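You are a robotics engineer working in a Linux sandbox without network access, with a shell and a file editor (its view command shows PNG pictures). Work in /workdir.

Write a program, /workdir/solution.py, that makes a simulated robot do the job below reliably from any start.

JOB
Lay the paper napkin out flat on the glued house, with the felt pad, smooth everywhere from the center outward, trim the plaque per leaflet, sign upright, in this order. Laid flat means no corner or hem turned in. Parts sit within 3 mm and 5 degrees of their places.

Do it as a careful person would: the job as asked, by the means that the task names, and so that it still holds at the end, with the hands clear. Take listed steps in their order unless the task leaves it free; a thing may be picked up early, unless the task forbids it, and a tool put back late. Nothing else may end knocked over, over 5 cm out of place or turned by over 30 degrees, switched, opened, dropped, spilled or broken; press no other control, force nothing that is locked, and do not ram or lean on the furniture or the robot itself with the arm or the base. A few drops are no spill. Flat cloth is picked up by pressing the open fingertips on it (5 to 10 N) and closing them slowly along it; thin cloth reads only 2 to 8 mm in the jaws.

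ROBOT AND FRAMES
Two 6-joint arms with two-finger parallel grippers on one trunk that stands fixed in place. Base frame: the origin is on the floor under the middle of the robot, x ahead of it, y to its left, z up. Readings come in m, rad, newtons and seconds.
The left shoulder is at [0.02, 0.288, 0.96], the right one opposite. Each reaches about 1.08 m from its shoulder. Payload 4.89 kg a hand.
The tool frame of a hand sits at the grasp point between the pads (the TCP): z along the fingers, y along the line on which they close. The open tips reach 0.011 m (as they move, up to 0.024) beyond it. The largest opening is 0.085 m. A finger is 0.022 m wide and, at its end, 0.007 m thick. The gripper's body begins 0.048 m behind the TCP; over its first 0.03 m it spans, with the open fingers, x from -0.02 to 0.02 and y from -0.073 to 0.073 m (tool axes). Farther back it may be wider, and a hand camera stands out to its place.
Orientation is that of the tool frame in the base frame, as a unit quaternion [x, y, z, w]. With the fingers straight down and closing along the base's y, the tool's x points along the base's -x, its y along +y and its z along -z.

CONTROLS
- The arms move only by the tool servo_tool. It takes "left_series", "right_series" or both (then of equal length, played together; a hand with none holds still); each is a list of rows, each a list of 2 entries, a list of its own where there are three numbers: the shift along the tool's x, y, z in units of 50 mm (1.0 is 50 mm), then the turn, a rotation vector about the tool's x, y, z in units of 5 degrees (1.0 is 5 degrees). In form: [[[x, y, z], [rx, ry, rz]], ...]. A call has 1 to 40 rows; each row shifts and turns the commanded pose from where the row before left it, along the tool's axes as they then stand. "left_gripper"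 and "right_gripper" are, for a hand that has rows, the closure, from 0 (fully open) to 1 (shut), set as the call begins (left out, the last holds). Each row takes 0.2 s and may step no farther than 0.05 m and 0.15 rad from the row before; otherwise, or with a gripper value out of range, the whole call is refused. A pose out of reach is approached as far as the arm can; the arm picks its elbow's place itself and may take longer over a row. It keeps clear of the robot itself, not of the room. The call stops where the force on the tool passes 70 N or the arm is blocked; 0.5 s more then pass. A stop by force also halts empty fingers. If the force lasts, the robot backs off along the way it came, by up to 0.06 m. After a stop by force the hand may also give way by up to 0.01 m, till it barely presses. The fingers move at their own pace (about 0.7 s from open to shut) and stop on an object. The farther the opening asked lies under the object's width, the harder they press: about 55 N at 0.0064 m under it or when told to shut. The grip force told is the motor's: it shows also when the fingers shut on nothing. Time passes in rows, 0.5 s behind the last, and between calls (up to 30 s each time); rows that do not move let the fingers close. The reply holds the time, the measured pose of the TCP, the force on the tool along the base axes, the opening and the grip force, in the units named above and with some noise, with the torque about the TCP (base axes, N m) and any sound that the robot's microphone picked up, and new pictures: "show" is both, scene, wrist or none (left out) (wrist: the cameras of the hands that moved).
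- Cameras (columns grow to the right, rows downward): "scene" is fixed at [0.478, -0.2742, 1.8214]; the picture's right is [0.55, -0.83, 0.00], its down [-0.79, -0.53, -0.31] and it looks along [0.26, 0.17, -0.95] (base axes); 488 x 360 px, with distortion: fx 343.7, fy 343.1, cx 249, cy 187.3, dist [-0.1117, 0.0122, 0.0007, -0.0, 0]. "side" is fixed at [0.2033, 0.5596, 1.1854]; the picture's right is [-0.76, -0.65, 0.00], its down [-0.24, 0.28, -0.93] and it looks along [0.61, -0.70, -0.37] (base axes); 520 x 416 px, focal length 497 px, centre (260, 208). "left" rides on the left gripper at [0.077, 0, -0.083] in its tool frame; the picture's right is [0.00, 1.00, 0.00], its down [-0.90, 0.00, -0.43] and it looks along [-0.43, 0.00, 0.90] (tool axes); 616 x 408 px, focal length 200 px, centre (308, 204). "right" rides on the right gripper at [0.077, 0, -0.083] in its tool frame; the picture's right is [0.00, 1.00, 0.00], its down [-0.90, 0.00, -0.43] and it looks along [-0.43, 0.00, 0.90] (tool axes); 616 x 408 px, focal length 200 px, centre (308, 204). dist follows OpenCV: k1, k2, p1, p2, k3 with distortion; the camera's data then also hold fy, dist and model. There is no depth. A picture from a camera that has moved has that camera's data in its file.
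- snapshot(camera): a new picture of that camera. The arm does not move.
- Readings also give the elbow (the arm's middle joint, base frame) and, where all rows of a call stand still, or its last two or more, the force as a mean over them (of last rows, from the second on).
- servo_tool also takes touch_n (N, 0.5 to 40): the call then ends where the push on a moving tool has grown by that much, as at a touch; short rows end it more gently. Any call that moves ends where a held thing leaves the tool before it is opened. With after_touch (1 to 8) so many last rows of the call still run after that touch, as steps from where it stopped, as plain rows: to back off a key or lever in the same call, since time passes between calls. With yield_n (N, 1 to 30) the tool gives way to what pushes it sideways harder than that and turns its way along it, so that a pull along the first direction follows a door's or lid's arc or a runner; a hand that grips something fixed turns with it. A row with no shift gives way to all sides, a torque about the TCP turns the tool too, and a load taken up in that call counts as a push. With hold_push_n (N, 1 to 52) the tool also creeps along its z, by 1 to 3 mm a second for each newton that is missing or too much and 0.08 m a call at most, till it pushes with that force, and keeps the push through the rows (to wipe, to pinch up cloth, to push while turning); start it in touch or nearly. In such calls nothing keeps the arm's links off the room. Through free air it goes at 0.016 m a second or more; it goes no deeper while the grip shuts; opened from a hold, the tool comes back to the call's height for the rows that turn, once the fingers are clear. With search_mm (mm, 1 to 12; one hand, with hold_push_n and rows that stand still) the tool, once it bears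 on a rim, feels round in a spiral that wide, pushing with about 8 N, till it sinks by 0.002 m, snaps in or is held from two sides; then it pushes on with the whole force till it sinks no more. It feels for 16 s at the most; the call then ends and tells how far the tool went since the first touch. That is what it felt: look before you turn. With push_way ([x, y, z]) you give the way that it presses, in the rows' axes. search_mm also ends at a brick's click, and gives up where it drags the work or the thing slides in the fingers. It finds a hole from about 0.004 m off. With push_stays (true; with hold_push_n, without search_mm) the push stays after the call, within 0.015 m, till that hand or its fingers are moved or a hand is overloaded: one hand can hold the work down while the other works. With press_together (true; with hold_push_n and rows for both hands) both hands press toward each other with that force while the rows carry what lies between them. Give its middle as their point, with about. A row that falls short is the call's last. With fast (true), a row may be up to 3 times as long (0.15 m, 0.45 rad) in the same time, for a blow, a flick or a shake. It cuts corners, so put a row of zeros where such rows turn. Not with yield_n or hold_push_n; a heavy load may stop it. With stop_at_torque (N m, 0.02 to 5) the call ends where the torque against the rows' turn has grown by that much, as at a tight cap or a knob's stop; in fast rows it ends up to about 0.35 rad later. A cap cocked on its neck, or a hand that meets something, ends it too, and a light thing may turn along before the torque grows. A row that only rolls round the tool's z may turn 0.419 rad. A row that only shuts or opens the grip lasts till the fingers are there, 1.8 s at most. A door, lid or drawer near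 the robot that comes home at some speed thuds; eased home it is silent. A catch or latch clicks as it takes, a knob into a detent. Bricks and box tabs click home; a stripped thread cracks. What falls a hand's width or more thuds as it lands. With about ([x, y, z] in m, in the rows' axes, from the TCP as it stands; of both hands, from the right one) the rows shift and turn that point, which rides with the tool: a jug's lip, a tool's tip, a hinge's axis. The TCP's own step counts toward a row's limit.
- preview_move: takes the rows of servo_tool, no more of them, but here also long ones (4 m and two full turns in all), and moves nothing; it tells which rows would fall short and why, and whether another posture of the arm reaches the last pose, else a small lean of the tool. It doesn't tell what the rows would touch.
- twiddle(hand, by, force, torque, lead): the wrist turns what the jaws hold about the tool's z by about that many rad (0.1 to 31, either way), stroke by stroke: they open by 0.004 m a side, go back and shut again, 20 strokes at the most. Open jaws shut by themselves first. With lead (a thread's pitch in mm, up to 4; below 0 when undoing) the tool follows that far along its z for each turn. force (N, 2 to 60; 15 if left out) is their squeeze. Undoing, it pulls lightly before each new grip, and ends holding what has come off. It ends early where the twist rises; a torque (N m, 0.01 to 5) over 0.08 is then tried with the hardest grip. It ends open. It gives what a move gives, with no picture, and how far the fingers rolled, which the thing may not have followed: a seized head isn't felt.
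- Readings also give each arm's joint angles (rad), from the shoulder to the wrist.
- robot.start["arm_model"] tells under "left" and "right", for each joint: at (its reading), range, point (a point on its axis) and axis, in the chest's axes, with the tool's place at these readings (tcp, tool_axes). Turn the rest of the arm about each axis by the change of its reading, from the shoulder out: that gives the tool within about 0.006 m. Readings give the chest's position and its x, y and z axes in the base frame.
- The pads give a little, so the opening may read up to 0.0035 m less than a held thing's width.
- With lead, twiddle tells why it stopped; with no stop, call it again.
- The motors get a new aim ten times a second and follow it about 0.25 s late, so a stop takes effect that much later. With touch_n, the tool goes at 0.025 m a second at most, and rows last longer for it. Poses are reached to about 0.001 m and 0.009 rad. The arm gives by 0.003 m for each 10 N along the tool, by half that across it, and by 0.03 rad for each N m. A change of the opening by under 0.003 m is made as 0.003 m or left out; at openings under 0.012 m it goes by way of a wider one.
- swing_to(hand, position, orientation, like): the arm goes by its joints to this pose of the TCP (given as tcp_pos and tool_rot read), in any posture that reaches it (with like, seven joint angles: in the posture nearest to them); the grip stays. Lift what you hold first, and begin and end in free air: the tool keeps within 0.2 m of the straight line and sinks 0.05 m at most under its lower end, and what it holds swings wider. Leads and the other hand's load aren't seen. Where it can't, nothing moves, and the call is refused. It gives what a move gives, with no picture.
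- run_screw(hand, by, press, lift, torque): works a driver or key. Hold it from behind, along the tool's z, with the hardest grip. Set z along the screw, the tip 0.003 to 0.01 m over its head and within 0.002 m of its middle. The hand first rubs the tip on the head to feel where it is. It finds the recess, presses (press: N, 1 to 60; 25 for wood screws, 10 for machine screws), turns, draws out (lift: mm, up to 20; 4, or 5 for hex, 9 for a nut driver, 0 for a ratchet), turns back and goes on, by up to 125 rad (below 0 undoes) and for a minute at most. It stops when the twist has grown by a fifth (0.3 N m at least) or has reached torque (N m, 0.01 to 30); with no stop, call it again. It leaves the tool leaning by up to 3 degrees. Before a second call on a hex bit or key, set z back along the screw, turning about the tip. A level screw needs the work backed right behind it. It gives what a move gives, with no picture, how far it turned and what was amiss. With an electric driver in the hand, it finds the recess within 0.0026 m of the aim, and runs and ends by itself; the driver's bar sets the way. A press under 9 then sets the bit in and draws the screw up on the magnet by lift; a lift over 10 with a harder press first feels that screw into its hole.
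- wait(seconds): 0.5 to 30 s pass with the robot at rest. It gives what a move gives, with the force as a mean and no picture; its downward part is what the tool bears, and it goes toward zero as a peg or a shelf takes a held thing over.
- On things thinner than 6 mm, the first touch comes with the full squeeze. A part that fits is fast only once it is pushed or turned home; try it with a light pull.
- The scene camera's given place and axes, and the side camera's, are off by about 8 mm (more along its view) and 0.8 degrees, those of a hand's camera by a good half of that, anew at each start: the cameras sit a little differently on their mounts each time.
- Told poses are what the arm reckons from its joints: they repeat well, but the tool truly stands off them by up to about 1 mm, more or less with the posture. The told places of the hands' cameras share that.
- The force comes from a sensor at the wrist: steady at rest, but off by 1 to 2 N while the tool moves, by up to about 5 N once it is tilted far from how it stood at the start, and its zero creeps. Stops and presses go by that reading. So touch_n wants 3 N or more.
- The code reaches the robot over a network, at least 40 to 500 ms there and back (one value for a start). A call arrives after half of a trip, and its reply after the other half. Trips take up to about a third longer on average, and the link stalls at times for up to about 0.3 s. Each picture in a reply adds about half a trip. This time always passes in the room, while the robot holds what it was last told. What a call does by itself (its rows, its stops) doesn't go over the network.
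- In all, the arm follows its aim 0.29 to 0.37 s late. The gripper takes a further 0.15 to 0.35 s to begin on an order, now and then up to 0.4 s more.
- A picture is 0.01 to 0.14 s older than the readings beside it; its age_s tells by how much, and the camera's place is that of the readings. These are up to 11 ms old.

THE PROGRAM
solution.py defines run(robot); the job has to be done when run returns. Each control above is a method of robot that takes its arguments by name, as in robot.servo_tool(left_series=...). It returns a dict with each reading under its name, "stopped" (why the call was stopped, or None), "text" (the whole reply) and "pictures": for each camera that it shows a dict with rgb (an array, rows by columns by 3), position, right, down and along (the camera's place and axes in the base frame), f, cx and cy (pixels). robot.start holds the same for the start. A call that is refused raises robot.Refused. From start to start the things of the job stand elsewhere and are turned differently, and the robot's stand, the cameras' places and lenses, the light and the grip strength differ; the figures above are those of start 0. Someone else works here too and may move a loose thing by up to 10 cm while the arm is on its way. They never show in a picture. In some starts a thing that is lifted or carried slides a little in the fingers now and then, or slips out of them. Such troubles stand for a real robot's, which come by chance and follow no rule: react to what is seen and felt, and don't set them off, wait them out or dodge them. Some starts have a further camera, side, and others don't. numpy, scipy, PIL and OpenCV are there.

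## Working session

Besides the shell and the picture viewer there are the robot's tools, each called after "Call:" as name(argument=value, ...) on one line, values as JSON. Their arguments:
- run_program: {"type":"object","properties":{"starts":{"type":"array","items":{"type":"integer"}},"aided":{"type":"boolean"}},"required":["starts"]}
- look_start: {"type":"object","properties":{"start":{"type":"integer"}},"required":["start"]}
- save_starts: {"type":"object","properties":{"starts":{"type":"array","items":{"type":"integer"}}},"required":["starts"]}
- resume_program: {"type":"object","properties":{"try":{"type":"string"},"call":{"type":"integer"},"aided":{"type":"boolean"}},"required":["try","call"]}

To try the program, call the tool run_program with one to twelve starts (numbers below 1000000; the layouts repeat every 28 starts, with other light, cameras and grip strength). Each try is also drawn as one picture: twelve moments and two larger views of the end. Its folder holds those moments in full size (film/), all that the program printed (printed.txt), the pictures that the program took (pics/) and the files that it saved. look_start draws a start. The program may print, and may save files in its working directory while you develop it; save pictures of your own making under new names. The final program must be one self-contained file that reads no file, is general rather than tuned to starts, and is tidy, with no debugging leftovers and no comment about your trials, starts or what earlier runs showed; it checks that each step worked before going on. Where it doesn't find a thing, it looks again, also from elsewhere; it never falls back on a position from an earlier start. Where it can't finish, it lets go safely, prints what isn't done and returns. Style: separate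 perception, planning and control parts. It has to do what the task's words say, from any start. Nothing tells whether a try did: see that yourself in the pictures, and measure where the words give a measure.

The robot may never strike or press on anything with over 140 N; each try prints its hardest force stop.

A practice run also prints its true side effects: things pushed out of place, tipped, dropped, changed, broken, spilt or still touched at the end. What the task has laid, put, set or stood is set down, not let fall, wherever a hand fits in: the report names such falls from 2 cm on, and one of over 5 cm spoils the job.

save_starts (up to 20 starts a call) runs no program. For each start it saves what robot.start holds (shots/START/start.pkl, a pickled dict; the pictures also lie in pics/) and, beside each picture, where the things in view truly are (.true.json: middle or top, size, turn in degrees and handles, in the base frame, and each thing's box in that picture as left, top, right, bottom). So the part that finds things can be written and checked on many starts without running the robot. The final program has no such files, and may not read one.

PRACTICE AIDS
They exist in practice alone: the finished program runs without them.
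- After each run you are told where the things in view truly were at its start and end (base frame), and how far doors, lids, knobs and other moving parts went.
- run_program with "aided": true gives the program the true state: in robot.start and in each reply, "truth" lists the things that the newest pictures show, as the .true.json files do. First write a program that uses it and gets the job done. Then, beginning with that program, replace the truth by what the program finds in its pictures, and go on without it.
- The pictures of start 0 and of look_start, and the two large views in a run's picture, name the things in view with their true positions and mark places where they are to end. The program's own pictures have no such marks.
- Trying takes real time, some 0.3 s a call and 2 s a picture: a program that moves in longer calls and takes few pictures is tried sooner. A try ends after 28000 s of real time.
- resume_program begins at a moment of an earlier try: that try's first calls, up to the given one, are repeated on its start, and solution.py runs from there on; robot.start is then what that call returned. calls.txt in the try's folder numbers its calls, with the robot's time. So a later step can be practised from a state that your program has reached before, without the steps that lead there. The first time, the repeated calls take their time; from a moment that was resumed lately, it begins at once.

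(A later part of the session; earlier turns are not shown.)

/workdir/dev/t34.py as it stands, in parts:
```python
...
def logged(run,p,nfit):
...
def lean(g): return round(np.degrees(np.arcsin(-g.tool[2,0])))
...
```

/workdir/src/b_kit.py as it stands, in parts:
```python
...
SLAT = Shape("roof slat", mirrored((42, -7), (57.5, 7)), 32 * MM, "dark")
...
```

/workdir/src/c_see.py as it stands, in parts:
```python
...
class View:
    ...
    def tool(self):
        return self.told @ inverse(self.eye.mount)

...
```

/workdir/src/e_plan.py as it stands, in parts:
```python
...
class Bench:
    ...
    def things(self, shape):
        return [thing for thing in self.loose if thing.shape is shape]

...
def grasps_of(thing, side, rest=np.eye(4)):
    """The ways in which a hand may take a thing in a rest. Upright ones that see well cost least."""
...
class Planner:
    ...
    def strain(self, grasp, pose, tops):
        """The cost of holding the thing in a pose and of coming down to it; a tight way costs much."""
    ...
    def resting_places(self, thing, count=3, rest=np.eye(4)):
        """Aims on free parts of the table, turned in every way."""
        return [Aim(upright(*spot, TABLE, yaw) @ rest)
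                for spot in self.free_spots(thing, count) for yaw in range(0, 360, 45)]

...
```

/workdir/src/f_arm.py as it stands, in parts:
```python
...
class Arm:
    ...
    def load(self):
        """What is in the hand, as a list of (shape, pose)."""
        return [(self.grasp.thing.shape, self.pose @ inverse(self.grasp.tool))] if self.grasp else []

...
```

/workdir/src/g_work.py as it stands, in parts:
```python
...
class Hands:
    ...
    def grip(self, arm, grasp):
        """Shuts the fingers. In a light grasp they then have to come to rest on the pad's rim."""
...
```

```bash
cd /workdir; cat src/g_work.py
```

```text
SWEEP = (("left", 0.62, 0.42, 8), ("right", 0.62, -0.12, 8), ("right", 0.76, -0.30, -8),
         ("right", 0.62, -0.48, 8), ("left", 0.76, 0.24, -8), ("left", 0.62, 0.06, 8))
ROUND_VIEWS = ((0.26, 0, 10), (0.20, -90, -5), (0.17, 0, 0), (0.20, 75, 15), (0.24, 170, -15))
AWKWARD = 3.5  # the cost of a grasp from which a stopover is thought of
TIGHT = 8      # and from which the thing is first slid to more room


class Hands:
    """Finds things on the table, takes them and puts them down."""

    def __init__(self, robot):
        link = Link(robot)
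        self.arms = {side: Arm(link, side) for side in HANDS}
        self.bench = self.planner = None

    # ---- Getting about

    def travel(self, arm, goal, opening=None, speed=0.2):
        widest = max(arm.opening, opening or 0)
        for pose in self.planner.route(arm.side, arm.pose, goal, widest, arm.grasp):
            upward = level_distance(pose, arm.pose) < 3 * MM
            arm.move(pose, min(speed, 0.1) if upward else speed, None if upward else opening)
        if opening is not None and abs(arm.opening - opening) > 3 * MM:
            arm.set_opening(opening)

    def park(self, side):
        if distance(self.arms[side].pose, PARKED[side]) > 0.02:
            self.travel(self.arms[side], PARKED[side])

    def alone(self, side):
        """The arm of a side, with the other one out of its way."""
        self.park(other_hand(side))
        return self.arms[side]

    # ---- Looking

    def sweep(self, attempt):
        """Views of the whole table from high above it, from other places at each attempt."""
        views = []
        for side, x, y, lean in SWEEP:
            position = np.array([x, y, 1.13]) + attempt * np.array([-0.02, 0.05 * (-1) ** attempt, 0])
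            self.arms[side].move(camera_at(position, 0, lean), opening=FULL_OPENING)
            views.append(self.arms[side].look())
        return views

    def survey(self):
        """Finds the plaque, learns from it how the cameras sit, and then finds everything else."""
        views, plaque = [], None
        kinematics = {side: arm.kinematics for side, arm in self.arms.items()}
        for attempt in range(3):
            views += self.sweep(attempt)
            plaque = plaque or self.measure_plaque(views)
            if not plaque:
                continue
            worktop = find_worktop(views, plaque["left"])
            found = find_things(views, worktop, plaque["left"])
            if len(found) == len(LOOSE):
                known = [(BOARD, plaque["left"]), (HOUSE, plaque["left"]), *found]
                self.bench = Bench(plaque, [Thing(*item) for item in found], worktop,
                                   *survey_clutter(views, known, worktop, plaque["left"]))
                self.planner = Planner(self.bench, kinematics)
                note([(t.shape.name[:4], truth_error(t.shape, t.pose)) for t in self.bench.loose])
                return
        raise Trouble(f"{'not all of the kit' if plaque else 'no plaque'} was found")

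    def measure_plaque(self, views):
        """The plaque's pose as each hand measures it, or None."""
        own = {side: [view for view in views if view.eye is arm.eye] for side, arm in self.arms.items()}
        for side, arm in self.arms.items():
            arm.eye.wood, arm.eye.error = table_tint(own[side]), np.eye(4)
        for house in sightings(HOUSE, views, WORKSPACE, count=2):
            fits = {side: self.calibrate(self.arms[side], house.pose, own[side]) for side in HANDS}
            if all(fit.support > FOUND for fit in fits.values()):
                return {side: fit.pose for side, fit in fits.items()}
        return None

    def calibrate(self, arm, plaque, far_views):
        """Looks at the plaque from all round, and fits both its pose and that of the camera."""
        views, arm.eye.error = [], np.eye(4)
        other = self.arms[other_hand(arm.side)]
        if abs(other.pose[1, 3]) < 0.4:
            other.move(PARKED[other.side])
        for height, yaw, lean in ROUND_VIEWS:
            yaw *= -1 if arm.side == "left" else 1
            pose = viewpoint(arm.kinematics, plaque[:3, 3] + HOUSE_TOP * UP, height, yaw, lean)
            if pose is not None:
                arm.move(pose)
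                views.append(arm.look())
        house, board = (HOUSE, np.eye(4)), (BOARD, np.eye(4))
        fit = fit_pose([house], plaque, views, searches=(16, 8, 4, 2), calibrate=True)
        fit = fit_pose([house, board], fit.pose, views + far_views, searches=(4, 2, 2), calibrate=True)
        note("calib", arm.side, "%.2f" % fit.support, truth_error(HOUSE, fit.pose))
        return fit

    def look_on(self, point, height, side=None, yaw=0.0, lean=0.0):
        """An arm and its view from above a point; the nearer arm unless one is asked for."""
        first = side or HANDS[int(point[1] < 0.04)]
        for short, side in itertools.product((1, 0.9, 0.8, 0.7), (first, other_hand(first))):
            pose = viewpoint(self.arms[side].kinematics, point * (short, short, 1), height, yaw, lean)
            if pose is not None:
                arm = self.alone(side)
                self.travel(arm, pose, None if arm.grasp else FULL_OPENING)
                return arm, arm.look()
        raise Trouble("a spot is out of sight")

    def locate(self, thing, side=None):
        """Measures from near by where a thing lies, and gives that view. If need be it is sought."""
        shape, vain = thing.shape, []
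        for attempt in range(6):
            expected = thing.pose
            view = self.look_on(expected[:3, 3], 0.20 + 0.02 * attempt, side)[1]
            fits = find_again(shape, [view], self.bench.worktop.near(expected[:3, 3], 0.16),
                              self.bench.solids(but=thing), 1 if thing.upset else 0.7)
            unmoved = fit_pose([(shape, np.eye(4))], expected, [view])
            fit = best_fit([*fits, replace(unmoved, support=0.7 * unmoved.support)])
            doubt = thing.upset or fit.support < FOUND or tilt_of(fit.pose) > 1 or fit.pose[2, 3] > TABLE + MM
            if doubt and fit.support > 0.15 and shape is not NAPKIN:
                if self.study(thing, fit.pose):
                    return view
            elif fit.support > FOUND:
                pose = nearest_turned([fit.pose @ turn for turn in shape.turns], expected)
                thing.pose, thing.support = read_marking(shape, pose, view), fit.support
                if distance(thing.pose, expected) < 40 * MM:
                    return view
                continue
            vain.append(expected)
            self.search(thing, attempt, vain)
            side = None
        raise Trouble(f"the {shape.name} was not found")

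    def study(self, thing, guess):
        """Looks from three sides on a thing that may lie in any way; tells whether it was made out."""
        middle = transform(guess, thing.shape.corners.mean(0))
        views = [self.look_on(middle, 0.19, None, yaw, lean)[1] for yaw, lean in ((-70, 20), (70, 20), (0, 0))]
        fit = find_upset(thing.shape, guess, views, self.bench.worktop.near(middle, 0.1),
                         self.bench.solids(but=thing))
        if fit.support < FOUND:
            return False
        thing.pose, thing.support = fit.pose, fit.support
        if tilt_of(fit.pose) < 45 and is_upside_down(thing.shape, fit.pose, views[-1]):
            thing.pose = fit.pose @ thing.shape.overturned
        elif tilt_of(fit.pose) < 45:
            thing.pose = read_marking(thing.shape, fit.pose, views[-1])
        return True

    def search(self, thing, attempt, vain):
        """Looks all over the table for a thing, first of all where it hasn't yet been sought in vain."""
        for side in HANDS:
            self.park(side)
        fits = find_again(thing.shape, self.sweep(attempt % 3), self.bench.worktop,
                          self.bench.solids(but=thing))
        fit = best_fit(replace(fit, support=fit.support * 0.7 ** sum(level_distance(fit.pose, pose) < 0.05 for pose in vain))
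                       for fit in fits)
        if fit.support > 0.2:
            thing.pose = fit.pose

    def still_there(self, arm, thing):
        """Whether the hand's camera shows the thing where it was. If so, it is measured anew."""
        view = arm.look()
        fit_from = partial(fit_pose, [(thing.shape, np.eye(4))], thing.pose, [view], searches=(10, 5, 2, 2))
        fit = fit_from()
        if fit.support < FOUND:
            fit = fit_from(blockers=self.bench.above(thing))
        note("there", thing.shape.name, "%.2f" % fit.support, brief(inverse(thing.pose) @ fit.pose), truth_error(thing.shape, fit.pose))
        if fit.support < min(FOUND, thing.support / 2) or distance(fit.pose, thing.pose) > 6 * MM:
            return False
        if fit.support > 0.5:
            thing.pose = read_marking(DISC, fit.pose, view) if thing.shape is DISC else fit.pose
        return True

    def follow_plaque(self, side=None, height=0.21, spot=(0, 0)):
        """Measures the plaque anew from above a spot of it, for it slides easily. Gives pose and view."""
        for higher in (0, 0.03, -0.02, 0.06):
            top = transform(self.bench.plaque["left"], (*spot, HOUSE_TOP))
            arm, view = self.look_on(top, height + higher, side)
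            expected = self.bench.plaque[arm.side]
            fit = find_plaque(self.bench.assembly, expected, view, arm.load)
            note("follow", arm.side, "%.2f" % fit.support, brief(inverse(expected) @ fit.pose), truth_error(HOUSE, fit.pose), napkin_truth())
            if fit.support > FOUND:
                self.bench.move_plaque(arm.side, fit.pose)
                if distance(fit.pose, expected) < 50 * MM:
                    return fit.pose, view
        raise Trouble("the plaque was lost from sight")

    def hover(self, arm, place_of):
        """Brings the thing in hand above the plaque, and measures both anew.

        `place_of` gives the hand's pose there from what is known of them.
        """
        for _ in range(3):
            self.travel(arm, raised(place_of(), HOVER), speed=0.12)
            view, plaque = arm.look(), self.bench.plaque[arm.side]
            self.check_hold(arm, view)
            fit = fit_pose(self.bench.assembly, plaque, [view], searches=(8, 4, 2, 2), blockers=arm.load)
            note("near", "%.2f" % fit.support, brief(inverse(plaque) @ fit.pose))
            if fit.support > 0.3 and distance(fit.pose, plaque) < 4 * MM:
                return
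            if distance(self.follow_plaque(arm.side)[0], plaque) < 2 * MM:
                break
        self.travel(arm, raised(place_of(), HOVER), speed=0.12)
        self.check_hold(arm)

    # ---- Taking and putting down

    def persist(self, step, *arguments):
        """Does a step, and takes it up again when a thing slips."""
        for _ in range(8):
            try:
                return step(*arguments)
            except Slipped as mishap:
                print(f"{mishap}; trying again")
                note("SLIP", mishap)
                self.mind_losses()
        raise Trouble("things keep slipping")

    def mind_losses(self):
        """Notes where a thing has fallen from a hand, and brings that hand clear of it."""
        for arm in self.arms.values():
            if arm.grasp and not arm.holds:
                thing, pose = arm.grasp.thing, arm.load[0][1]
                thing.pose = upright(*pose[:2, 3], self.bench.floor_at(pose[:3, 3]), yaw_of(pose))
                thing.upset = True
                self.let_go(arm, arm.grasp)

    def fetch(self, thing, aims):
        """The arm that has a thing in a grasp that suits one of the aims, after stopovers if need be."""
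        for _ in range(12):
            for arm in self.arms.values():
                if arm.grasp and self.planner.best_aim(arm.grasp, aims)[0] < AWKWARD:
                    return arm
                if arm.grasp:
                    self.put_aside(arm, aims)
            grasp = self.planner.transfer(thing, aims)[1]
            self.locate(thing, grasp and grasp.side)
            ease = np.inf if thing.misses > 1 else self.planner.ease(thing)
            if ease > TIGHT and self.drag_free(thing, ease - 3):
                continue
            if thing.toppled:
                self.stand_up(thing, aims)
            else:
                cost, direct = self.planner.transfer(thing, aims)
                stopovers = self.planner.stopovers(thing, aims) if cost > AWKWARD else []
                grasp = self.planner.transfer(thing, stopovers, limit=cost - 2.5)[1] or direct
                note("fetch", thing.shape.name, grasp and (grasp.side, grasp.grip, "lean %.0f cost %.1f" % (np.degrees(np.arcsin(-grasp.tool[2, 0])), cost)), "" if grasp is direct else "via")
                if not grasp:
                    self.drag_free(thing)
                elif self.take(grasp) and grasp is direct:
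                    return self.arms[grasp.side]
        raise Trouble(f"the {thing.shape.name} could not be taken")

    def take(self, grasp):
        """Takes a thing and lifts it a little. False if it has moved or wasn't caught."""
        arm, thing, blocked = self.alone(grasp.side), grasp.thing, False
        above = max(thing.shape.height, np.ptp(thing.shape.corners @ grasp.up)) + (12 - grasp.grip.tips) * MM
        self.travel(arm, grasp.over(thing.pose, above), grasp.opening, 0.15)
        if self.still_there(arm, thing):
            arm.move(grasp.over(thing.pose, above - 6 * MM), 0.03)
            arm.feel_to(thing.pose @ grasp.tool, 6, 0.025)
            blocked = distance(arm.pose, thing.pose @ grasp.tool) > 4 * MM
            if not blocked and self.still_there(arm, thing) and self.grip(arm, grasp):
                thing.origin = thing.pose if thing.origin is None else thing.origin
                thing.misses, thing.tried = 0, []
                arm.rise(15 * MM, 0.05)
                self.check_hold(arm)
                return True
        self.let_go(arm, grasp)
        if blocked:
            note("BLOCKED", thing.shape.name)
            thing.misses += 1
            thing.tried.append(thing.pose @ grasp.tool)
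            for other in self.bench.loose:
                if other is not thing and level_distance(other.pose, thing.pose) < 0.15:
                    self.locate(other)
        return False

    def drag_free(self, thing, limit=np.inf):
        """Slides a hemmed-in thing with the fingertips on top of it; tells whether there was a way."""
        plan = self.planner.drag(thing, limit)
        if plan:
            side, (start, end), opening = plan
            note("DRAG", thing.shape.name, side, (end - start)[:3, 3] / MM)
            self.slide(self.alone(side), (start, end), opening, 4)
            thing.origin = thing.pose if thing.origin is None else thing.origin
            thing.pose, thing.misses, thing.upset = shifted(thing.pose, (end - start)[:3, 3]), 0, True
            thing.tried.append(end)
        return bool(plan)

    def stand_up(self, thing, aims):
        """Lifts a toppled thing and passes it to the other hand, which sets it down upright."""
        plan = self.planner.handover(thing, self.planner.liftings(thing))
        if not plan:
            self.drag_free(thing)
        elif self.take(plan[0]):
            first = plan[0]
            giver, taker = self.arms[first.side], self.arms[other_hand(first.side)]
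            self.meet(*plan)
            if is_upside_down(*giver.load[0], taker.look(), giver.pose):
                taker.move(backed(taker.pose, STANDOFF))
                self.park(taker.side)
                first.turn_over()
                plan = self.planner.handover(thing, [(0, first)])
                if plan:
                    self.meet(*plan)
            self.put_aside(self.pass_on(giver, taker, plan[1]) if plan else giver, aims)

    def meet(self, first, second, pose):
        """Brings the thing to where it is passed, and the other hand before it."""
        note("pass", first.side, first.grip.x, second.grip.x, pose[:3, 3] / MM)
        giver, taker = self.arms[first.side], self.arms[second.side]
        self.travel(giver, pose @ first.tool, speed=0.1)
        self.travel(taker, backed(pose @ second.tool, STANDOFF), second.opening, 0.15)
        taker.move(backed(giver.load[0][1] @ second.tool, 40 * MM), 0.05)

    def pass_on(self, giver, taker, grasp):
        """Gives the arm that has the thing afterwards; the other one is brought clear."""
        goal = giver.load[0][1] @ grasp.tool
        if not taker.feel_to(goal, 6, 0.025):
            taker.set_opening(0)
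        taker.grasp = grasp
        note("passed", taker.opening, feel(taker, goal), giver.opening)
        keeper, spare = (taker, giver) if taker.holds else (giver, taker)
        width, spare.grasp = spare.grasp.width, None
        spare.set_opening(width + RELEASE)
        spare.move(backed(spare.pose, STANDOFF), 0.05)
        self.park(spare.side)
        return keeper

    def grip(self, arm, grasp):
        """Shuts the fingers. In a light grasp they then have to come to rest on the pad's rim."""
        if not grasp.light:
            arm.set_opening(0)
        elif arm.close_gently(grasp.width):
            grasp.width = arm.opening
            arm.press(3, 1.6)
        else:
            return False
        note("grip", arm.opening, arm.squeeze, feel(arm, grasp.thing.pose @ grasp.tool))
        grasp.tool = inverse(grasp.thing.pose) @ arm.pose
        arm.grasp = grasp
        return arm.holds and (arm.holds_lightly or not grasp.light)

    def check_hold(self, arm, view=None):
        """Measures how the thing sits in the fingers, from a new view unless one is given."""
        view, grasp = view or arm.look(), arm.grasp
        alike = [(shape, pose) for shape, pose in self.bench.solids(arm.side, but=grasp.thing)
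                 if shape is grasp.thing.shape]
        fit = fit_held(grasp.thing.shape, view.tool @ inverse(grasp.tool), view, alike)
        note("  true", truth_error(grasp.thing.shape, fit.pose))
        if fit.support > FOUND:
            grasp.tool = inverse(fit.pose) @ view.tool

    def let_go(self, arm, grasp):
        arm.grasp = None
        arm.set_opening(min(grasp.opening, max(arm.opening, grasp.width) + RELEASE))
        arm.rise(HOVER)

    def set_down(self, arm, aims):
        """Sets the thing in hand on the table, at the aim that suits its grasp best."""
        grasp = arm.grasp
        cost, aim = self.planner.best_aim(grasp, aims)
        if cost == np.inf:
            raise Trouble(f"there is nowhere to put the {grasp.thing.shape.name}")
        self.travel(arm, raised(aim.pose @ grasp.tool, 15 * MM), speed=0.12)
        self.check_hold(arm)
        arm.move(raised(aim.pose @ grasp.tool, 6 * MM), 0.04)
        arm.feel_to(raised(aim.pose @ grasp.tool, -10 * MM), 4)
        grasp.thing.pose, grasp.thing.upset = aim.pose, tilt_of(aim.pose) > 1
        self.let_go(arm, grasp)

    def put_aside(self, arm, aims=()):
        """Sets the thing in hand on the table, where it can be taken again for one of the aims."""
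        self.set_down(arm, self.planner.places_aside(arm.grasp, aims))

    def slide(self, arm, poses, opening, force):
        """Moves a thing under two fingertips that go through some poses."""
        self.lay_fingers(arm, poses[0], opening, force)
        for pose in poses[1:]:
            goal = raised(pose, arm.pose[2, 3] - pose[2, 3])
            arm.press_along(force, arm.rows_to(goal, 0.005, turn=0.05) + [STILL])
            note("slide", feel(arm, pose))
        arm.rise(HOVER, 0.05)

    def lay_fingers(self, arm, pose, opening, force, **options):
        """Presses the spread fingertips on a thing. The sensor's zero shifts with the hand's tilt."""
        self.travel(arm, raised(pose, HOVER), opening, 0.15)
        arm.move(raised(pose, 7 * MM), 0.05, within=1 * MM)
        arm.play([STILL] * 3)
        zero = arm.reading("ft_force")[2]
        if not arm.feel_to(raised(pose, -10 * MM), 3):
            raise Trouble("the fingertips meet nothing")
        arm.press(max(force + zero, 1), 1.0, **options)
        note("fingers %.1f" % zero, feel(arm, pose))

    def withdraw(self):
        """Lowers whatever is still held till it rests, lets it go, and brings both hands clear."""
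        for arm in self.arms.values() if self.planner else ():
            grasp = arm.grasp
            with suppress(Trouble):
                if grasp and grasp.thing.shape is not NAPKIN:
                    self.put_aside(arm)
            with suppress(Trouble):
                if arm.grasp:
                    arm.grasp = None
                    arm.feel_to(raised(arm.pose, TABLE - arm.pose[2, 3]), 4, 0.025)
                    self.let_go(arm, grasp)
            with suppress(Trouble):
                self.park(arm.side)
```

```bash
cd /workdir; cat src/h_paper.py src/i_trim.py src/j_run.py; cat dev/x_3.py
```

```text
PAT = 5.5  # N, on the pad as it pats
RUB = 4    # N, on the pad as it strokes
HOLD = 5   # N, on the fingers that hold the napkin meanwhile
SETBACK = (-0.5 * MM, 3.3 * MM)  # by which it draws back as it is let go and smoothed


class Paperer:
    """Lays the napkin on the house and smooths it."""

    def __init__(self, hands):
        self.hands, self.bench, self.planner = hands, hands.bench, hands.planner
        self.plan = Smoothing(self.bench, self.planner.kinematics)
        (self.napkin,), (self.pad,) = self.bench.things(NAPKIN), self.bench.things(PAD)
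        self.print = None
        self.lies = np.eye(4)  # the napkin's pose on the house
        self.flat = False

    @property
    def centre(self):
        """Where the napkin's centre lies on the house."""
        return transform(self.lies, (*self.plan.CENTRE, 0))[:2]

    def lies_within(self, offset, turn):
        """Whether the napkin is flat, and its centre and its turn are that near to the house's."""
        return (self.flat and np.linalg.norm(self.centre - self.plan.CENTRE) < offset
                and abs(yaw_of(self.lies)) < turn)

    def inspect(self, side=None):
        """Measures how the napkin lies, twice if it looks creased; tells whether it is on the house."""
        for height in (0.21, 0.24):
            plaque, view = self.hands.follow_plaque(side, height)
            top = raised(plaque, HOUSE_TOP)
            fit = self.print.find(view, top)
            self.napkin.pose, self.lies = fit.pose, inverse(top) @ fit.pose
            agreement, flaw = self.print.compare(view, fit.pose)
            self.flat = agreement > 0.45 and flaw < 0.76
            note("PRINT", "%.2f flaw %.2f" % (agreement, flaw), brief(self.lies))
            if self.flat:
                break
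        return agreement > 0.38

    # ---- Laying

    def lay(self):
        """Lays the napkin, and lays it anew if it comes to lie creased or far askew.

        Pushing it into place would only pucker it, and each new pinch leaves a crease.
        """
        for _ in range(3):
            self.draw_in()
            side = self.hands.persist(self.spread)
            self.bench.loose.remove(self.napkin)
            if not self.inspect(side):
                self.bench.loose.append(self.napkin)
            elif self.lies_within(15 * MM, 15):
                self.draw_in()
                return
        raise Trouble("the napkin doesn't come to lie flat on the house")

    def draw_in(self):
        """Draws the plaque a little nearer if upright hands don't reach all of the house."""
        for _ in range(3):
            shift = self.planner.plaque_shift()
            if shift is None:
                return
            side, touching = self.planner.pull(shift)
            arm, clear = self.hands.alone(side), -12 * MM * unit(shift)
            self.hands.travel(arm, raised(shifted(touching, clear), HOVER), opening=0.0)
            if not arm.feel_to(shifted(touching, clear), 4, 0.025):
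                arm.feel_to(shifted(touching, shift), 25, 0.015)
                note("draw", shift / MM, feel(arm, shifted(touching, shift)))
                arm.move(shifted(arm.pose, clear / 2), 0.03)
            arm.rise(HOVER)
            self.hands.follow_plaque(side)

    def spread(self):
        """Lifts the napkin by its tip and draws it over the house. Gives the side that did it.

        Where the other hand has room, it checks how the napkin lies and holds it as it is let go.
        """
        grasp, (lifted, *way) = self.pick_up()
        arm, holder = self.hands.arms[grasp.side], self.hands.arms[other_hand(grasp.side)]
        arm.move(lifted, 0.1)
        self.draw_on(arm, way)
        if self.plan.beyond_ridge(holder.side):
            self.release(arm)
        else:
            self.align(arm, holder, way)
            with self.pinned(holder, self.plan.CENTRE):
                self.release(arm)
        arm.rise(HOVER, 0.05)
        return arm.side

    def draw_on(self, arm, way):
        for pose, speed in zip(way[:-1], (0.1, 0.05, 0.05)):
            arm.move(pose, speed)
        arm.move(way[-1], 0.05, within=0.7 * MM)

    def align(self, arm, holder, way):
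        """Takes the napkin back off the house and draws it on anew as long as it lies askew."""
        for _ in range(3):
            self.stand_by(holder, self.plan.CENTRE)
            top = self.bench.plaque[holder.side] @ upright(*SETBACK, HOUSE_TOP)
            fit = self.print.find(holder.look(), top, below=-15 * MM)
            self.lies, self.flat = inverse(top) @ fit.pose, fit.support > 0.4
            note("HELD", "%.2f" % fit.support, brief(self.lies), napkin_truth())
            if self.lies_within(2 * MM, 2) or not self.lies_within(20 * MM, 20):
                return
            self.hands.park(holder.side)
            for pose in (*way[-2::-1], raised(way[0], 15 * MM)):
                arm.move(pose, 0.05)
            correction = inverse(way[-1]) @ top @ inverse(fit.pose) @ way[-1]
            way = [pose @ correction for pose in way]
            self.draw_on(arm, way)

    def release(self, arm):
        """Opens the pinch while it presses on the house, which draws the fold out again."""
        arm.feel_to(raised(arm.pose, -18 * MM), 3)
        arm.press(4, 0.6)
        arm.grasp = None
        for opening in (GATHER / 2, GATHER):
            arm.press(4, 0.6, opening=opening)

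    def stand_by(self, holder, centre):
        """Brings a hand to where it can lay its fingertips on the napkin from. Gives that pose."""
        pose, opening = self.plan.holding(holder.side, centre)
        off = raised(backed(pose, STANDOFF), HOVER)
        self.hands.travel(holder, off, opening, 0.15)
        return off

    @contextmanager
    def pinned(self, holder, centre):
        """The fingertips of a hand hold the napkin down meanwhile."""
        off = self.stand_by(holder, centre)
        try:
            self.hands.lay_fingers(holder, *self.plan.holding(holder.side, centre), HOLD, push_stays=True)
            yield
        finally:
            holder.rise(8 * MM, 0.02)
            holder.move(off, 0.05)

    def pick_up(self):
        """Pinches the napkin, wherever it lies. Gives the grasp and the way onto the house."""
        for _ in range(5):
            on_table = self.napkin in self.bench.loose
            if on_table:
                view = self.hands.locate(self.napkin, "left")
                self.print = self.print or Print(view, self.napkin.pose)
                if angle_between(self.napkin.pose, self.bench.plaque["left"]) > 20:
                    self.swivel()
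                    continue
            grasp, way = self.planner.pinch(self.napkin)
            if self.pinch(self.hands.alone(grasp.side), grasp, on_table):
                if not on_table:
                    self.bench.loose.append(self.napkin)
                return grasp, way
        raise Trouble("the napkin could not be picked up")

    def swivel(self):
        """Turns the napkin where it lies, for it would curl if it were turned while it hangs."""
        side, poses = self.planner.swivel(self.napkin)
        arm = self.hands.alone(side)
        self.hands.travel(arm, raised(poses[0], HOVER), SWIVEL, 0.15)
        if self.hands.still_there(arm, self.napkin):
            self.hands.slide(arm, poses, SWIVEL, 3)
            self.napkin.pose = poses[-1] @ inverse(poses[0]) @ self.napkin.pose

    def pinch(self, arm, grasp, on_table):
        """Gathers a fold of the napkin between the fingertips; tells whether they have it."""
        self.hands.travel(arm, raised(self.napkin.pose @ grasp.tool, 45 * MM), GATHER, 0.15)
        for height in (9 * MM, 6 * MM):
            if on_table and not self.hands.still_there(arm, self.napkin):
                arm.rise(HOVER)
                return False
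            arm.move(raised(self.napkin.pose @ grasp.tool, height), 0.05, within=0.7 * MM)
        arm.feel_to(raised(self.napkin.pose @ grasp.tool, -10 * MM), 3)
        arm.press(5, 1.2)
        for opening in (GATHER * 2 / 3, GATHER / 3, 0):
            arm.press(5, 0.6, opening=opening)
        arm.grasp = grasp
        note("pinch", arm.side, arm.opening, feel(arm, self.napkin.pose @ grasp.tool))
        if not arm.holds:
            self.hands.let_go(arm, grasp)
        return arm.grasp is not None

    # ---- Smoothing

    def smooth(self):
        """Pats the napkin down, rubs each half from the centre outward, and puts the pad back."""
        for side in HANDS:
            self.hands.persist(self.smooth_half, side, self.plan.dabs(side), self.plan.strokes(side))
            self.hands.persist(self.put_pad_down, side)
            if not self.inspect(other_hand(side)):
                raise Trouble("the napkin has come off the house")
        if not self.lies_within(10 * MM, 10):
            print("The napkin doesn't look quite flat and in place after smoothing.")

    def smooth_half(self, side, dabs, strokes):
        """One hand's turn with the pad. Spots are struck off the two lists as they are done."""
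        arm = self.hands.fetch(self.pad, self.plan.aims(side))
        self.hands.hover(arm, partial(self.hand_at, arm, self.plan.CENTRE))
        self.pat(arm, dabs)
        self.rub(arm, strokes)
        note("half", peek(1))

    def put_pad_down(self, side):
        """The left hand leaves the pad where the right one can take it; that one puts it back."""
        if side == "right":
            aims = [Aim(self.pad.origin)]
            self.hands.set_down(self.hands.fetch(self.pad, aims), aims)
        elif self.hands.arms[side].grasp:
            self.hands.put_aside(self.hands.arms[side], self.plan.aims("right"))

    def hand_at(self, arm, spot):
        """The pose of the hand when the pad in it rests on a spot of the house."""
        pad = self.plan.pad_at(arm.side, spot)
        return nearest_turned([pad @ turn @ arm.grasp.tool for turn in PAD.turns],
                              pose_of(rotation=hand_down(0)))

    def touch_down(self, arm, pose, hop, force):
        """Comes down on the napkin from a little above, and makes sure that the pad isn't wedged."""
        arm.move(raised(pose, hop), 0.1)
        arm.move(raised(pose, 3 * MM), 0.05)
        arm.press(force, 1.4)
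        if not arm.holds_lightly:
            arm.grasp.light = False
            arm.rise(hop)
            raise Slipped("the felt pad has jammed in the fingers")

    def pat(self, arm, spots):
        while spots:
            self.touch_down(arm, self.hand_at(arm, spots[0]), 20 * MM, PAT)
            note("dab", spots[0] / MM, feel(arm, self.hand_at(arm, spots[0])), arm.squeeze, peek(len(spots) % 5 == 1))
            spots.pop(0)
            arm.rise(20 * MM)

    def rub(self, arm, ends):
        """Strokes from the centre to each end while the other hand keeps the napkin from sliding.

        The pad in turn keeps it down as that hand leaves, for it may cling to the fingers.
        """
        holder, outward = self.hands.arms[other_hand(arm.side)], self.plan.toward(arm.side)
        aside = raised(self.hand_at(arm, self.centre + 70 * MM * outward), HOVER)
        arm.move(aside, 0.1)
        with self.pinned(holder, self.centre):
            while ends:
                self.stroke(arm, ends[0])
                note("stroke", ends[0] / MM, peek(len(ends) % 2))
                ends.pop(0)
            self.touch_down(arm, self.hand_at(arm, self.centre + 10 * MM * outward), 15 * MM, PAT)
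        arm.rise(20 * MM)
        arm.move(aside, 0.1)
        self.hands.park(holder.side)

    def stroke(self, arm, end):
        for _ in range(3):
            start, finish = self.hand_at(arm, self.centre), self.hand_at(arm, end)
            self.touch_down(arm, start, 15 * MM, RUB)
            goal = shifted(arm.pose, (finish - arm.pose)[:3, 3] * (1 - UP))
            arm.press_along(RUB, arm.rows_to(goal, 0.022))
            short = distance(arm.pose, goal)
            note("   ", feel(arm, finish), arm.squeeze)
            arm.rise(15 * MM)
            if short < 8 * MM:
                return
        raise Trouble("a stroke of the pad doesn't get to the rim")




class Trimmer:
    """Pushes the trimmings onto their pegs."""

    def __init__(self, hands):
        self.hands, self.bench, self.planner = hands, hands.bench, hands.planner

    def aims(self, place, side="left"):
        return aims_at(place.shape, self.bench.plaque[side] @ place.pose)

    def fill(self, place):
        """Fills a place, and any earlier one that its part has left."""
        for _ in range(6):
            place_now = next(other for other in PLACES if other not in self.bench.fitted)
            thing = min(self.bench.things(place_now.shape), key=lambda thing: (
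                not thing.upset, self.planner.transfer(thing, self.aims(place_now))[0]))
            side = self.hands.persist(self.push_on, thing, place_now)
            if side:
                self.bench.loose.remove(thing)
                self.bench.fitted.append(place_now)
                self.review(side)
            if len(self.bench.fitted) > PLACES.index(place):
                return
        raise Trouble(f"the {place_now.shape.name} doesn't go into its place")

    def review(self, side):
        """Looks whether all fitted parts sit; one that doesn't in two near views is loose again."""
        doubts = dict.fromkeys(reversed(self.bench.fitted), 0)
        while doubts:
            place = next(iter(doubts))
            plaque, view = self.hands.follow_plaque(side, (0.22, 0.18)[doubts[place]], 0.6 * place.pose[:2, 3])
            doubts[place] += 1
            doubts = {other: count for other, count in doubts.items()
                      if not sits(other, plaque, view, self.bench.fitted)}
            if doubts.get(place) == 2:
                note("ASTRAY", place.shape.name)
                del doubts[place]
                self.bench.fitted.remove(place)
                self.bench.loose.append(Thing(place.shape, plaque @ place.pose, upset=True))

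    def push_on(self, thing, place):
        """Gives the side of the hand that got the part home, or None if it has to be taken anew."""
        arm = self.hands.fetch(thing, self.aims(place))
        for _ in range(2):
            cost, aim = self.planner.best_aim(arm.grasp, self.aims(place, arm.side))
            if cost == np.inf:
                break
            if self.insert(arm, place, aim.pose):
                thing.pose, thing.upset = self.bench.plaque[arm.side] @ place.pose, True
                self.hands.let_go(arm, arm.grasp)
                return arm.side if self.press_home(arm, place) else None
            arm.rise(HOVER, 0.04)
            self.hands.check_hold(arm, self.hands.follow_plaque(arm.side)[1])
        self.hands.put_aside(arm, self.aims(place))
        return None

    def hand_at(self, arm, pose, planned):
        """The pose of the hand when the part in it has a pose on the plaque, turned about as planned."""
        aims = aims_at(arm.grasp.thing.shape, self.bench.plaque[arm.side] @ pose)
        return nearest_turned([aim.pose for aim in aims], planned) @ arm.grasp.tool

    def insert(self, arm, place, planned):
        """Lowers the part in hand onto its pegs and presses it home; tells whether it went."""
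        way_in = partial(self.hand_at, arm, self.planner.way_in(place), planned)
        self.hands.hover(arm, way_in)
        seat, beside = self.hand_at(arm, place.pose, planned), way_in()
        arm.move(raised(beside, HOVER - 4 * MM), 0.03, within=1 * MM)
        if arm.feel_to(raised(beside, 17 * MM), 4, 0.012):
            note("bump", feel(arm, seat))
            return False
        arm.move(raised(seat, 16 * MM), 0.02, within=0.5 * MM)
        arm.feel_to(seat, 4)
        note("touch", feel(arm, seat))
        for search, slack in (({}, 3 * MM), ({"search_mm": 4}, 5.5 * MM)):
            arm.press(12, 1.6, **search)
            note("press", search, feel(arm, seat))
            if arm.pose[2, 3] < seat[2, 3] + slack:
                arm.press(3, 1.0)
                return True
        return False

    def press_home(self, arm, place):
        """Presses on a part with the shut fingers; tells whether its top is then as low as it should be."""
        pose = self.planner.pressing(arm.side, place, arm.pose)
        self.hands.travel(arm, raised(pose, 13 * MM), 0.0, 0.1)
        if arm.feel_to(raised(pose, -4 * MM), 4, 0.012):
            arm.press(10, 1.0)
        excess = arm.pose[2, 3] - pose[2, 3]
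        note("home", feel(arm, pose))
        arm.rise(HOVER)
        return abs(excess) < 2.5 * MM


def run(robot):
    """Does the steps of the job in their order, and tells which are left if one of them fails."""
    hands = Hands(robot)
    left = ["laying the napkin", "smoothing it", *(f"fitting the {place.shape.name}" for place in PLACES)]
    try:
        hands.survey()
        paperer, trimmer = Paperer(hands), Trimmer(hands)
        steps = [paperer.lay, paperer.smooth, *(partial(trimmer.fill, place) for place in PLACES)]
        for step in steps:
            step()
            left.pop(0)
    except Trouble as trouble:
        print(f"Stopped: {trouble}. Not done: {', '.join(left)}.")
        note("TROUBLE", trouble)
    else:
        print("The napkin is laid and smoothed, and the plaque is trimmed.")
    hands.withdraw()
RNG=[None]; DROPS=[0]
_hover=Hands.hover
def hover(H,arm,place_of):
    rng=RNG[0]; g=arm.grasp; sh=g.thing.shape
    if sh is not PAD and DROPS[0]<4 and rng.random()<(.55 if sh in (SLAT,CHIMNEY) else .25):
        DROPS[0]+=1; way=H.planner.route(arm.side,arm.pose,raised(place_of(),HOVER),arm.opening,g)
        arm.move(way[0],.1); mid=arm.kinematics.between(way[0],way[1],rng.uniform(.05,.95))
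        arm.move(mid,.12)
        if sh in (SLAT,CHIMNEY):
            opts=[raised(mid@pose_of(rotation=turned([np.radians(s*(30 if sh is SLAT else 40)),0,0])),.008) for s in (-1,1)]
            opts=[o for o in opts if arm.kinematics.reaches(o)]
            if opts: arm.move(max(opts,key=lambda o:arm.kinematics.joints(o)[:,2].min()),.1)
        arm.grasp=None; arm.set_opening(g.width+.02); arm.grasp=g; note('DROPPED',sh.name); raise Slipped('test drop')
    return _hover(H,arm,place_of)
Hands.hover=hover
def run(robot):
    H=Hands(robot); H.survey(); RNG[0]=np.random.default_rng(int(robot.start['pictures']['left']['rgb'].astype(int).sum()))
    try:
        Paperer(H).draw_in(); T=Trimmer(H)
        for place in PLACES: T.fill(place)
        note('DONE',*[truth_place(p.shape,p.pose) for p in PLACES])
    except Trouble as e: note('TROUBLE',e); print(e)
    H.withdraw()
```

```bash
cd /workdir; cat dev/t34.py; cat dev/t39.py; cat dev/debug.py; tail -12 runs/089_start154/notes.txt | cut -c1-220
```

```text
exec(open('dev/t7.py').read().split("if __name__")[0])
def note(*a): pass
def logged(run,p,nfit):
    V=logviews(run); W=V[:16]; last={v.side:v.eye for v in W}; V6=W[:6]
    for v in V6: v.eye=last[v.side]
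    T0=[t for v in V6 for t in v.truth if t['name'] in NAMES]; P0=[truth_pose(t) for t in T0 if t['name']=='plaque'][0]
    top=find_worktop(V6,P0); F=find_things(V6,top,P0)
    cl=survey_clutter(V6,[(BOARD,P0),(HOUSE,P0),*F],top,P0)
    v=V[p-1]; P=[truth_pose(t) for t in v.truth if t['name']=='plaque'][0]
    L=[Thing(s,q) for s,q in F if s is not NAPKIN]
    B=Bench({h:P for h in HANDS},L,top,*cl)
    for pl in PLACES[:nfit]: B.loose.remove(B.things(pl.shape)[0]); B.fitted.append(pl)
    return B,Planner(B,K),V
def lean(g): return round(np.degrees(np.arcsin(-g.tool[2,0])))
if __name__=='__main__':
    B,pl,V=logged('088_start121',106,7); th=B.things(SIGN)[0]; v=V[105]
    print([(round(f.support,2),f.pose[:2,3]) for f in find_again(SIGN,[v],B.worktop.near(th.pose[:3,3],.16),B.solids(but=th))][:3])
    print([(round(f.support,2),f.pose[:2,3]) for f in find_again(SIGN,V[110:116],B.worktop,B.solids(but=th))][:3])
    B,pl,V=logged('088_start128',61,1); th=B.things(SLAT)[0]
    t=time.time(); f=find_upset(SLAT,th.pose,V[58:61],B.worktop.near(np.array([.841,-.06,0]),.1),B.solids(but=th)); th.pose=f.pose; print(f.support,time.time()-t)
    e=pl.ease(th); print('ease',e); t=time.time()
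    for _ in range(3):
        d=pl.drag(th,e-3 if e>8 else np.inf); sh=(d[1][1]-d[1][0])[:3,3]
        with th.supposed(shifted(th.pose,sh)): print(d[0],B.plaque['left'][:3,:3].T@sh*1e3,pl.ease(th),bool(pl.handover(th,pl.liftings(th))),time.time()-t)
        th.tried.append(d[1][1])
    B,pl,V=logged('088_start132',97,6); th=B.things(STAR)[0]; th.pose=[truth_pose(t) for t in V[96].truth if t['name']=='star'][0]
    aims=aims_at(STAR,B.plaque['left']@PLACES[6].pose); c,g=pl.transfer(th,aims); print(c,g and (g.side,lean(g)),pl.ease(th))
exec(open('dev/t34.py').read().rsplit("if __name__",1)[0])
ims=[]
for run in sys.argv[1:]:
    B,pl,V=logged(run,16,0); A=Area((.55,-.7),(1.15,.62),.002)
    W=V[:6]; tot=0; wt=1e-9
    for v in W:
        px=v.pixels_of(A,upright(z=TABLE)); sh=sample(v.clear(),px)/(1+(np.linalg.norm(A.points-v.pose[:2,3],axis=2)/.39)**2)**8
        tot=tot+sh[...,None]*sample(v.rgb,px); wt=wt+sh
    im=(tot/wt[...,None])[...,::-1].astype(np.uint8).copy()
    for p in B.clutter: cv2.circle(im,tuple(np.int32(A.index(p))),0,(0,0,255) if p[2]>.79 else (255,0,0))
    for s in pl.free_spots(B.things(SIGN)[0],3): cv2.circle(im,tuple(np.int32(A.index(s))),5,(0,255,0),2)
    ims.append(im[::-1])
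sheet(ims,len(ims))
import pickle
np.set_printoptions(precision=1,suppress=True,linewidth=200)
SPY=[0]; TRUTH={}; LOG=[]; CLOCK=[0]; NOTES=open('notes.txt','w')
NAMES={'chimney':CHIMNEY,'roof slat':SLAT,'flat tree':TREE,'star':STAR,'snowflake disc':DISC,'noel sign':SIGN,'felt pad':PAD,'plaque':HOUSE,'paper napkin':NAPKIN}
def note(*a): print('%4.0f p%d'%(CLOCK[0],len(LOG)),*a,file=NOTES,flush=True)
def brief(d): return '(%.1f %.1f %.1f | %.1f %.1f %.1f)'%(*d[:3,3]*1e3,*np.degrees(turn_of(d)))
def truth_pose(t):
    sh=NAMES[t['name']]
    if sh is NAPKIN:
        C=np.array(t['own_corners']); d=C[1]+C[2]-C[0]-C[3]; yaw=np.degrees(np.arctan2(d[1],d[0]))
        return upright(*C[:,:2].mean(0),C[:,2].min(),yaw)@upright(0,0.030)
    off=(sh.outline.max(0)+sh.outline.min(0))/2 if sh is not HOUSE else np.zeros(2)
    return upright(*t['centre'][:2],t['foot_top_z'][0],t['yaw'])@upright(*-off)
def truth_error(shape,pose):
    T=[t for t in TRUTH.get('now',[]) if NAMES.get(t['name']) is shape]
    if not T: return ''
    t=min(T,key=lambda t:distance(truth_pose(t),pose)); d=inverse(truth_pose(t))@pose; per=360/shape.symmetry
    return '[%.1f %.1f %.1f yaw%.1f tilt%s]'%(*(pose-truth_pose(t))[:3,3]*1e3,(yaw_of(d)+per/2)%per-per/2,t.get('tilt'))
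def truth_place(shape,place):
    return truth_error(shape,truth_pose(TRUTH['plaque'])@place) if 'plaque' in TRUTH else ''
def napkin_truth():
    T=[t for t in TRUTH.get('now',[]) if t['name']=='paper napkin']
    if not T or 'plaque' not in TRUTH: return ''
    t=T[0]; P=truth_pose(TRUTH['plaque']); Q=transform(inverse(P),t['own_corners'])*1e3; d=inverse(P)@truth_pose(t)
    return 'nap d%s rot%.0f L%s z%s top%.0f open%s'%(d[:2,3]*1e3,yaw_of(d),np.round(np.linalg.norm(Q-np.roll(Q,-1,0),axis=1)-108).astype(int),np.round(Q[:,2]-38).astype(int),t['top_z']*1e3-778,t['lies_open'])
def feel(arm,seat):
    r=arm.link.readings; snd=[l for l in r['text'].split('\n') if 'sound' in l or 'click' in l or 'heard' in l]
    return '%s rot%.1f F%s %s'%((arm.pose-seat)[:3,3]*1e3,angle_between(arm.pose,seat),np.array(arm.reading('ft_force')),snd or '')
class Spy:
    def __init__(s,r): SPY[0]=s; s.r=r; s.start=r.start; s.Refused=r.Refused; s.see(r.start)
    def see(s,r):
        if r.get('truth'):
            TRUTH['now']=r['truth']
            for t in r['truth']:
                if t['name']=='plaque': TRUTH['plaque']=t
        CLOCK[0]=r.get('clock',CLOCK[0]); return r
    def snapshot(s,**k): return s.see(s.r.snapshot(**k))
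    def servo_tool(s,**k):
        r=s.see(s.r.servo_tool(**k))
        if r['stopped'] and 'as much as' not in r['stopped']: note('STOP',r['stopped'])
        if 'thud' in r['text']: note('THUD')
        return r
_look=Arm.look
def look(self):
    v=_look(self); LOG.append(dict(side=self.side,rgb=cv2.imencode('.png',v.rgb.astype(np.uint8))[1],told=v.told,f=v.focal,c=v.centre,opening=v.opening,truth=(TRUTH.get('now') or [])+[TRUTH['plaque']]*('plaque' in TRUTH),eye=self.eye.__dict__,
        held=self.grasp and (self.grasp.thing.shape.name,self.grasp.tool.copy()))); return v
Arm.look=look
_run=run
def run(robot):
    try: _run(Spy(robot))
    finally: pickle.dump(LOG,open('log.pkl','wb'))
def peek(do):
    if not do: return ''
    for cam in ('scene','left','right'):
        SPY[0].snapshot(camera=cam); s=napkin_truth()
        if s: return s
    return ''
 201 p33 again roof slat [('0.47 t90', '[13.2 -14.1 9.0 yaw-3.3 tilt90]'), ('0.40 t90', '[-9.6 8.2 9.0 yaw-3.3 tilt90]')]
 201 p33 upset 0.40 0.66 [13.4 -13.9 9.0 yaw-3.2 tilt90] [-10.9 11.2 15.3 yaw-179.5 tilt90] 90 90
 214 p34 there roof slat 0.69 (-2.2 0.3 -2.0 | -0.1 -0.5 0.0) [-13.9 11.0 15.3 yaw-180.0 tilt90]
 218 p35 there roof slat 0.59 (1.4 -0.2 0.2 | 0.0 0.0 -0.0) [-12.7 11.9 15.3 yaw-180.0 tilt90]
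 220 p35 grip 0.0321 45.4 [-0.9 -1.1 -0.1] rot0.0 F[ 0.6 -0.9  0.5] 
 221 p36 held roof slat 0.55 0.78 (-0.2 -0.0 1.0 | -0.0 -0.1 -0.0) (2.4 -3.6 1.2 | 0.0 -0.3 0.1)
 221 p36   true [-10.7 13.2 12.5 yaw179.7 tilt90]
 221 p36 pass right -34.5 0 [ 694.6 -403.9  832.3]
 242 p37 underside 1.221
 250 p37 pass right -34.5 0 [742.3 187.3 830.9]
 270 p37 passed 0.014 [ 0.1 -1.3  0.4] rot0.6 F[ 1.4 -1.5  3.9]  0.0321
 280 p37 TROUBLE there is nowhere to put the roof slat
```

```bash
cd /workdir; ls shots | wc -l; ls shots/0 shots/0/pics 2>/dev/null | head -20; ls runs/089_start147; python3 - <<'E'
import json,glob
f=sorted(glob.glob('shots/7/pics/*scene*.true.json'))[0]
d=json.load(open(f))
print(type(d))
for t in (d if isinstance(d,list) else d.get('things',d)):
    print(str(t)[:230])
E
```

```text
40
shots/0:
pics
start.pkl

shots/0/pics:
000_left.json
000_left.png
000_left.true.json
000_right.json
000_right.png
000_right.true.json
000_scene.json
000_scene.png
000_scene.true.json
000_side.json
000_side.png
000_side.true.json
calls.txt
film
film.png
log.pkl
notes.txt
pics
printed.txt
solution.py
<class 'dict'>
{'name': 'paper napkin', 'centre': [0.782, 0.122, 0.741], 'corners': [[0.714, 0.068, 0.74], [0.882, 0.122, 0.74], [0.882, 0.122, 0.74], [0.714, 0.176, 0.74]], 'top_z': 0.743, 'own_corners': [[0.714, 0.176, 0.74], [0.714, 0.068, 0.
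{'name': 'glued house', 'top': [0.832, -0.12, 0.778], 'size': [0.108, 0.145], 'yaw': 2.0}
{'name': 'felt pad', 'centre': [0.816, 0.245, 0.759], 'size': [0.05, 0.03, 0.039], 'yaw': -115.0, 'tilt': 0, 'foot_top_z': [0.74, 0.779], 'box': [103, 270, 125, 284]}
{'name': 'plaque', 'centre': [0.832, -0.108, 0.759], 'size': [0.27, 0.28, 0.038], 'yaw': 2.0, 'tilt': 0, 'foot_top_z': [0.74, 0.778], 'box': [153, 133, 292, 269]}
{'name': 'roof slat', 'centre': [0.691, -0.447, 0.756], 'size': [0.115, 0.014, 0.032], 'yaw': 78.0, 'tilt': 0, 'foot_top_z': [0.74, 0.772], 'box': [332, 162, 371, 183]}
{'name': 'roof slat', 'centre': [0.766, -0.588, 0.756], 'size': [0.115, 0.014, 0.032], 'yaw': -19.0, 'tilt': 0, 'foot_top_z': [0.74, 0.772], 'box': [361, 106, 380, 145]}
{'name': 'chimney', 'centre': [0.768, -0.504, 0.755], 'size': [0.022, 0.077, 0.03], 'yaw': -123.0, 'tilt': 0, 'foot_top_z': [0.74, 0.77], 'box': [342, 125, 355, 153]}
{'name': 'flat tree', 'centre': [0.924, -0.349, 0.753], 'size': [0.05, 0.082, 0.026], 'yaw': -61.0, 'tilt': 0, 'foot_top_z': [0.74, 0.766], 'box': [261, 119, 288, 139]}
{'name': 'flat tree', 'centre': [0.796, -0.422, 0.753], 'size': [0.05, 0.082, 0.026], 'yaw': 94.0, 'tilt': 0, 'foot_top_z': [0.74, 0.766], 'box': [308, 134, 331, 159]}
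{'name': 'star', 'centre': [0.829, -0.33, 0.75], 'size': [0.049, 0.047, 0.02], 'yaw': -174.0, 'tilt': 0, 'foot_top_z': [0.74, 0.76], 'box': [278, 148, 295, 167]}
{'name': 'snowflake disc', 'centre': [0.723, 0.224, 0.75], 'size': [0.042, 0.042, 0.02], 'yaw': 92.0, 'tilt': 0, 'foot_top_z': [0.74, 0.76], 'box': [131, 294, 148, 311]}
{'name': 'noel sign', 'centre': [0.74, -0.327, 0.75], 'size': [0.1, 0.026, 0.02], 'yaw': -93.0, 'tilt': 0, 'foot_top_z': [0.74, 0.76], 'box': [288, 168, 323, 195]}
{'name': 'gold tree', 'centre': [0.727, 0.307, 0.772], 'size': [0.025, 0.025, 0.065], 'yaw': -180.0, 'tilt': 0, 'foot_top_z': [0.74, 0.805], 'box': [103, 314, 117, 324]}
{'name': 'tiny house', 'centre': [0.727, 0.375, 0.773], 'size': [0.044, 0.02, 0.066], 'yaw': -84.0, 'tilt': 0, 'foot_top_z': [0.74, 0.806], 'box': [76, 324, 101, 344]}
```

```bash
cd /workdir; cat > dev/t40.py <<'E'
exec(open('dev/t34.py').read().rsplit("if __name__",1)[0])
run='089_start154'
print(open('runs/%s/notes.txt'%run).read()[-2600:-900])
B,pl,V=logged(run,37,0)
th=B.things(SLAT)[0]
for g in list(grasps_of(th,'left'))[::2]:
    if g.grip.x==0 and abs(lean(g))>=24:
        tops=B.tops('left',th)
        cs=[pl.strain(g,p.pose,tops) for p in pl.resting_places(th,12)]
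        print(lean(g),round(g.tool[0,0]),np.isfinite(cs).sum(),np.round(min(cs),1))
E
python3 dev/t40.py 2>&1 | cut -c1-200; python3 - <<'E'
import pickle,numpy as np
np.set_printoptions(precision=3,suppress=True)
L=pickle.load(open('/workdir/runs/089_start154/log.pkl','rb')) if 0 else None
E
tail -5 runs/089_start154/printed.txt | cut -c1-300
```

```text
p-35 open1.0
 119 p23   sits chim 0.90 79 (0.0 -0.1 0.0 | 0.0 0.0 -0.0) [-0.7 -0.2 0.0 yaw0.0 tilt0]
 122 p24 again roof slat [('0.93 t0', '[-1.8 -0.1 0.0 yaw-0.1 tilt0]'), ('0.64 t0', '[-2.2 1.5 0.0 yaw0.1 tilt0]')]
 122 p24 fetch roof slat ('right', Grip(x=35, y=0, yaw=0, width=14, tips=22.5, cost=1.1666666666666667), 'lean -0 cost 1.3') 
 126 p25 there roof slat 0.95 (0.4 -0.3 0.0 | 0.0 0.0 -0.0) [-2.0 -0.5 0.0 yaw-0.2 tilt0]
 129 p26 there roof slat 0.96 (-0.3 0.1 0.0 | 0.0 0.0 0.1) [-2.0 -0.2 0.0 yaw-0.1 tilt0]
 132 p26 grip 0.014 45.0 [ 0.1 -0.7 -0.7] rot0.2 F[ 0.3 -0.3  0.9] 
 133 p27 held roof slat 0.86 0.92 (0.4 0.9 -0.0 | 0.0 -0.0 0.1) (-3.8 1.0 -5.0 | 0.2 2.8 0.3)
 133 p27   true [-2.0 -0.2 0.4 yaw-0.1 tilt2]
 139 p28 held roof slat 0.58 0.77 (1.1 -0.4 -0.0 | 0.0 -0.0 -0.1) (2.8 -0.5 3.1 | 0.1 -4.6 -0.1)
 139 p28   true [-4.1 -0.9 2.7 yaw0.4 tilt2]
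 139 p28 near 0.46 (0.5 -0.3 0.0 | 0.0 0.0 0.1)
 149 p28 touch [ 0.  -0.5 13. ] rot0.2 F[-0.1  0.4  1.6] 
 151 p28 press {} [ 0.4 -0.6 12.9] rot0.3 F[-2.6 -0.8 11.7] 
 157 p28 STOP stopped in row 8 (right hand): it sank and bears again, or is held from two sides; the commanded pose is now the measured one
 157 p28 press {'search_mm': 4} [-1.8 -2.3  7.2] rot0.8 F[0.9 0.  1.8] 
 161 p29 follow right 0.74 (0.2 -0.7 0.0 | 0.0 0.0 0.1) [-1.6 0.6 0.0 yaw0.4 tilt0] nap d[-196.   -17.5] rot-3 L[0 0 0 1] z[-38 -38 -38 -37] top-35 open1.0
 161 p29 held roof slat 0.70 0.79 (0.6 0.0 0.0 | 0.0 0.0 -0.2) (-1.5 0.3 -2.5 | 0.1 4.4 -0.2)
 161 p29   true [-1.8 0.2 5.2 yaw0.0 tilt5]
 167 p29 DROPPED roof slat
 167 p29 SLIP test drop
 172 p30 again roof slat [('0.67 t90', '[7.8 28.1 -9.0 yaw179.0 tilt90]'), ('0.66 t90', '[39.7 14.3 -9.0
-24 -1 17 0.0
24 -1 20 0.0
-32 -1 18 0.0
-40 -1 17 0.0
-24 1 17 0.0
24 1 20 0.0
-32 1 18 0.0
-40 1 17 0.0
test drop; trying again
there is nowhere to put the roof slat
```

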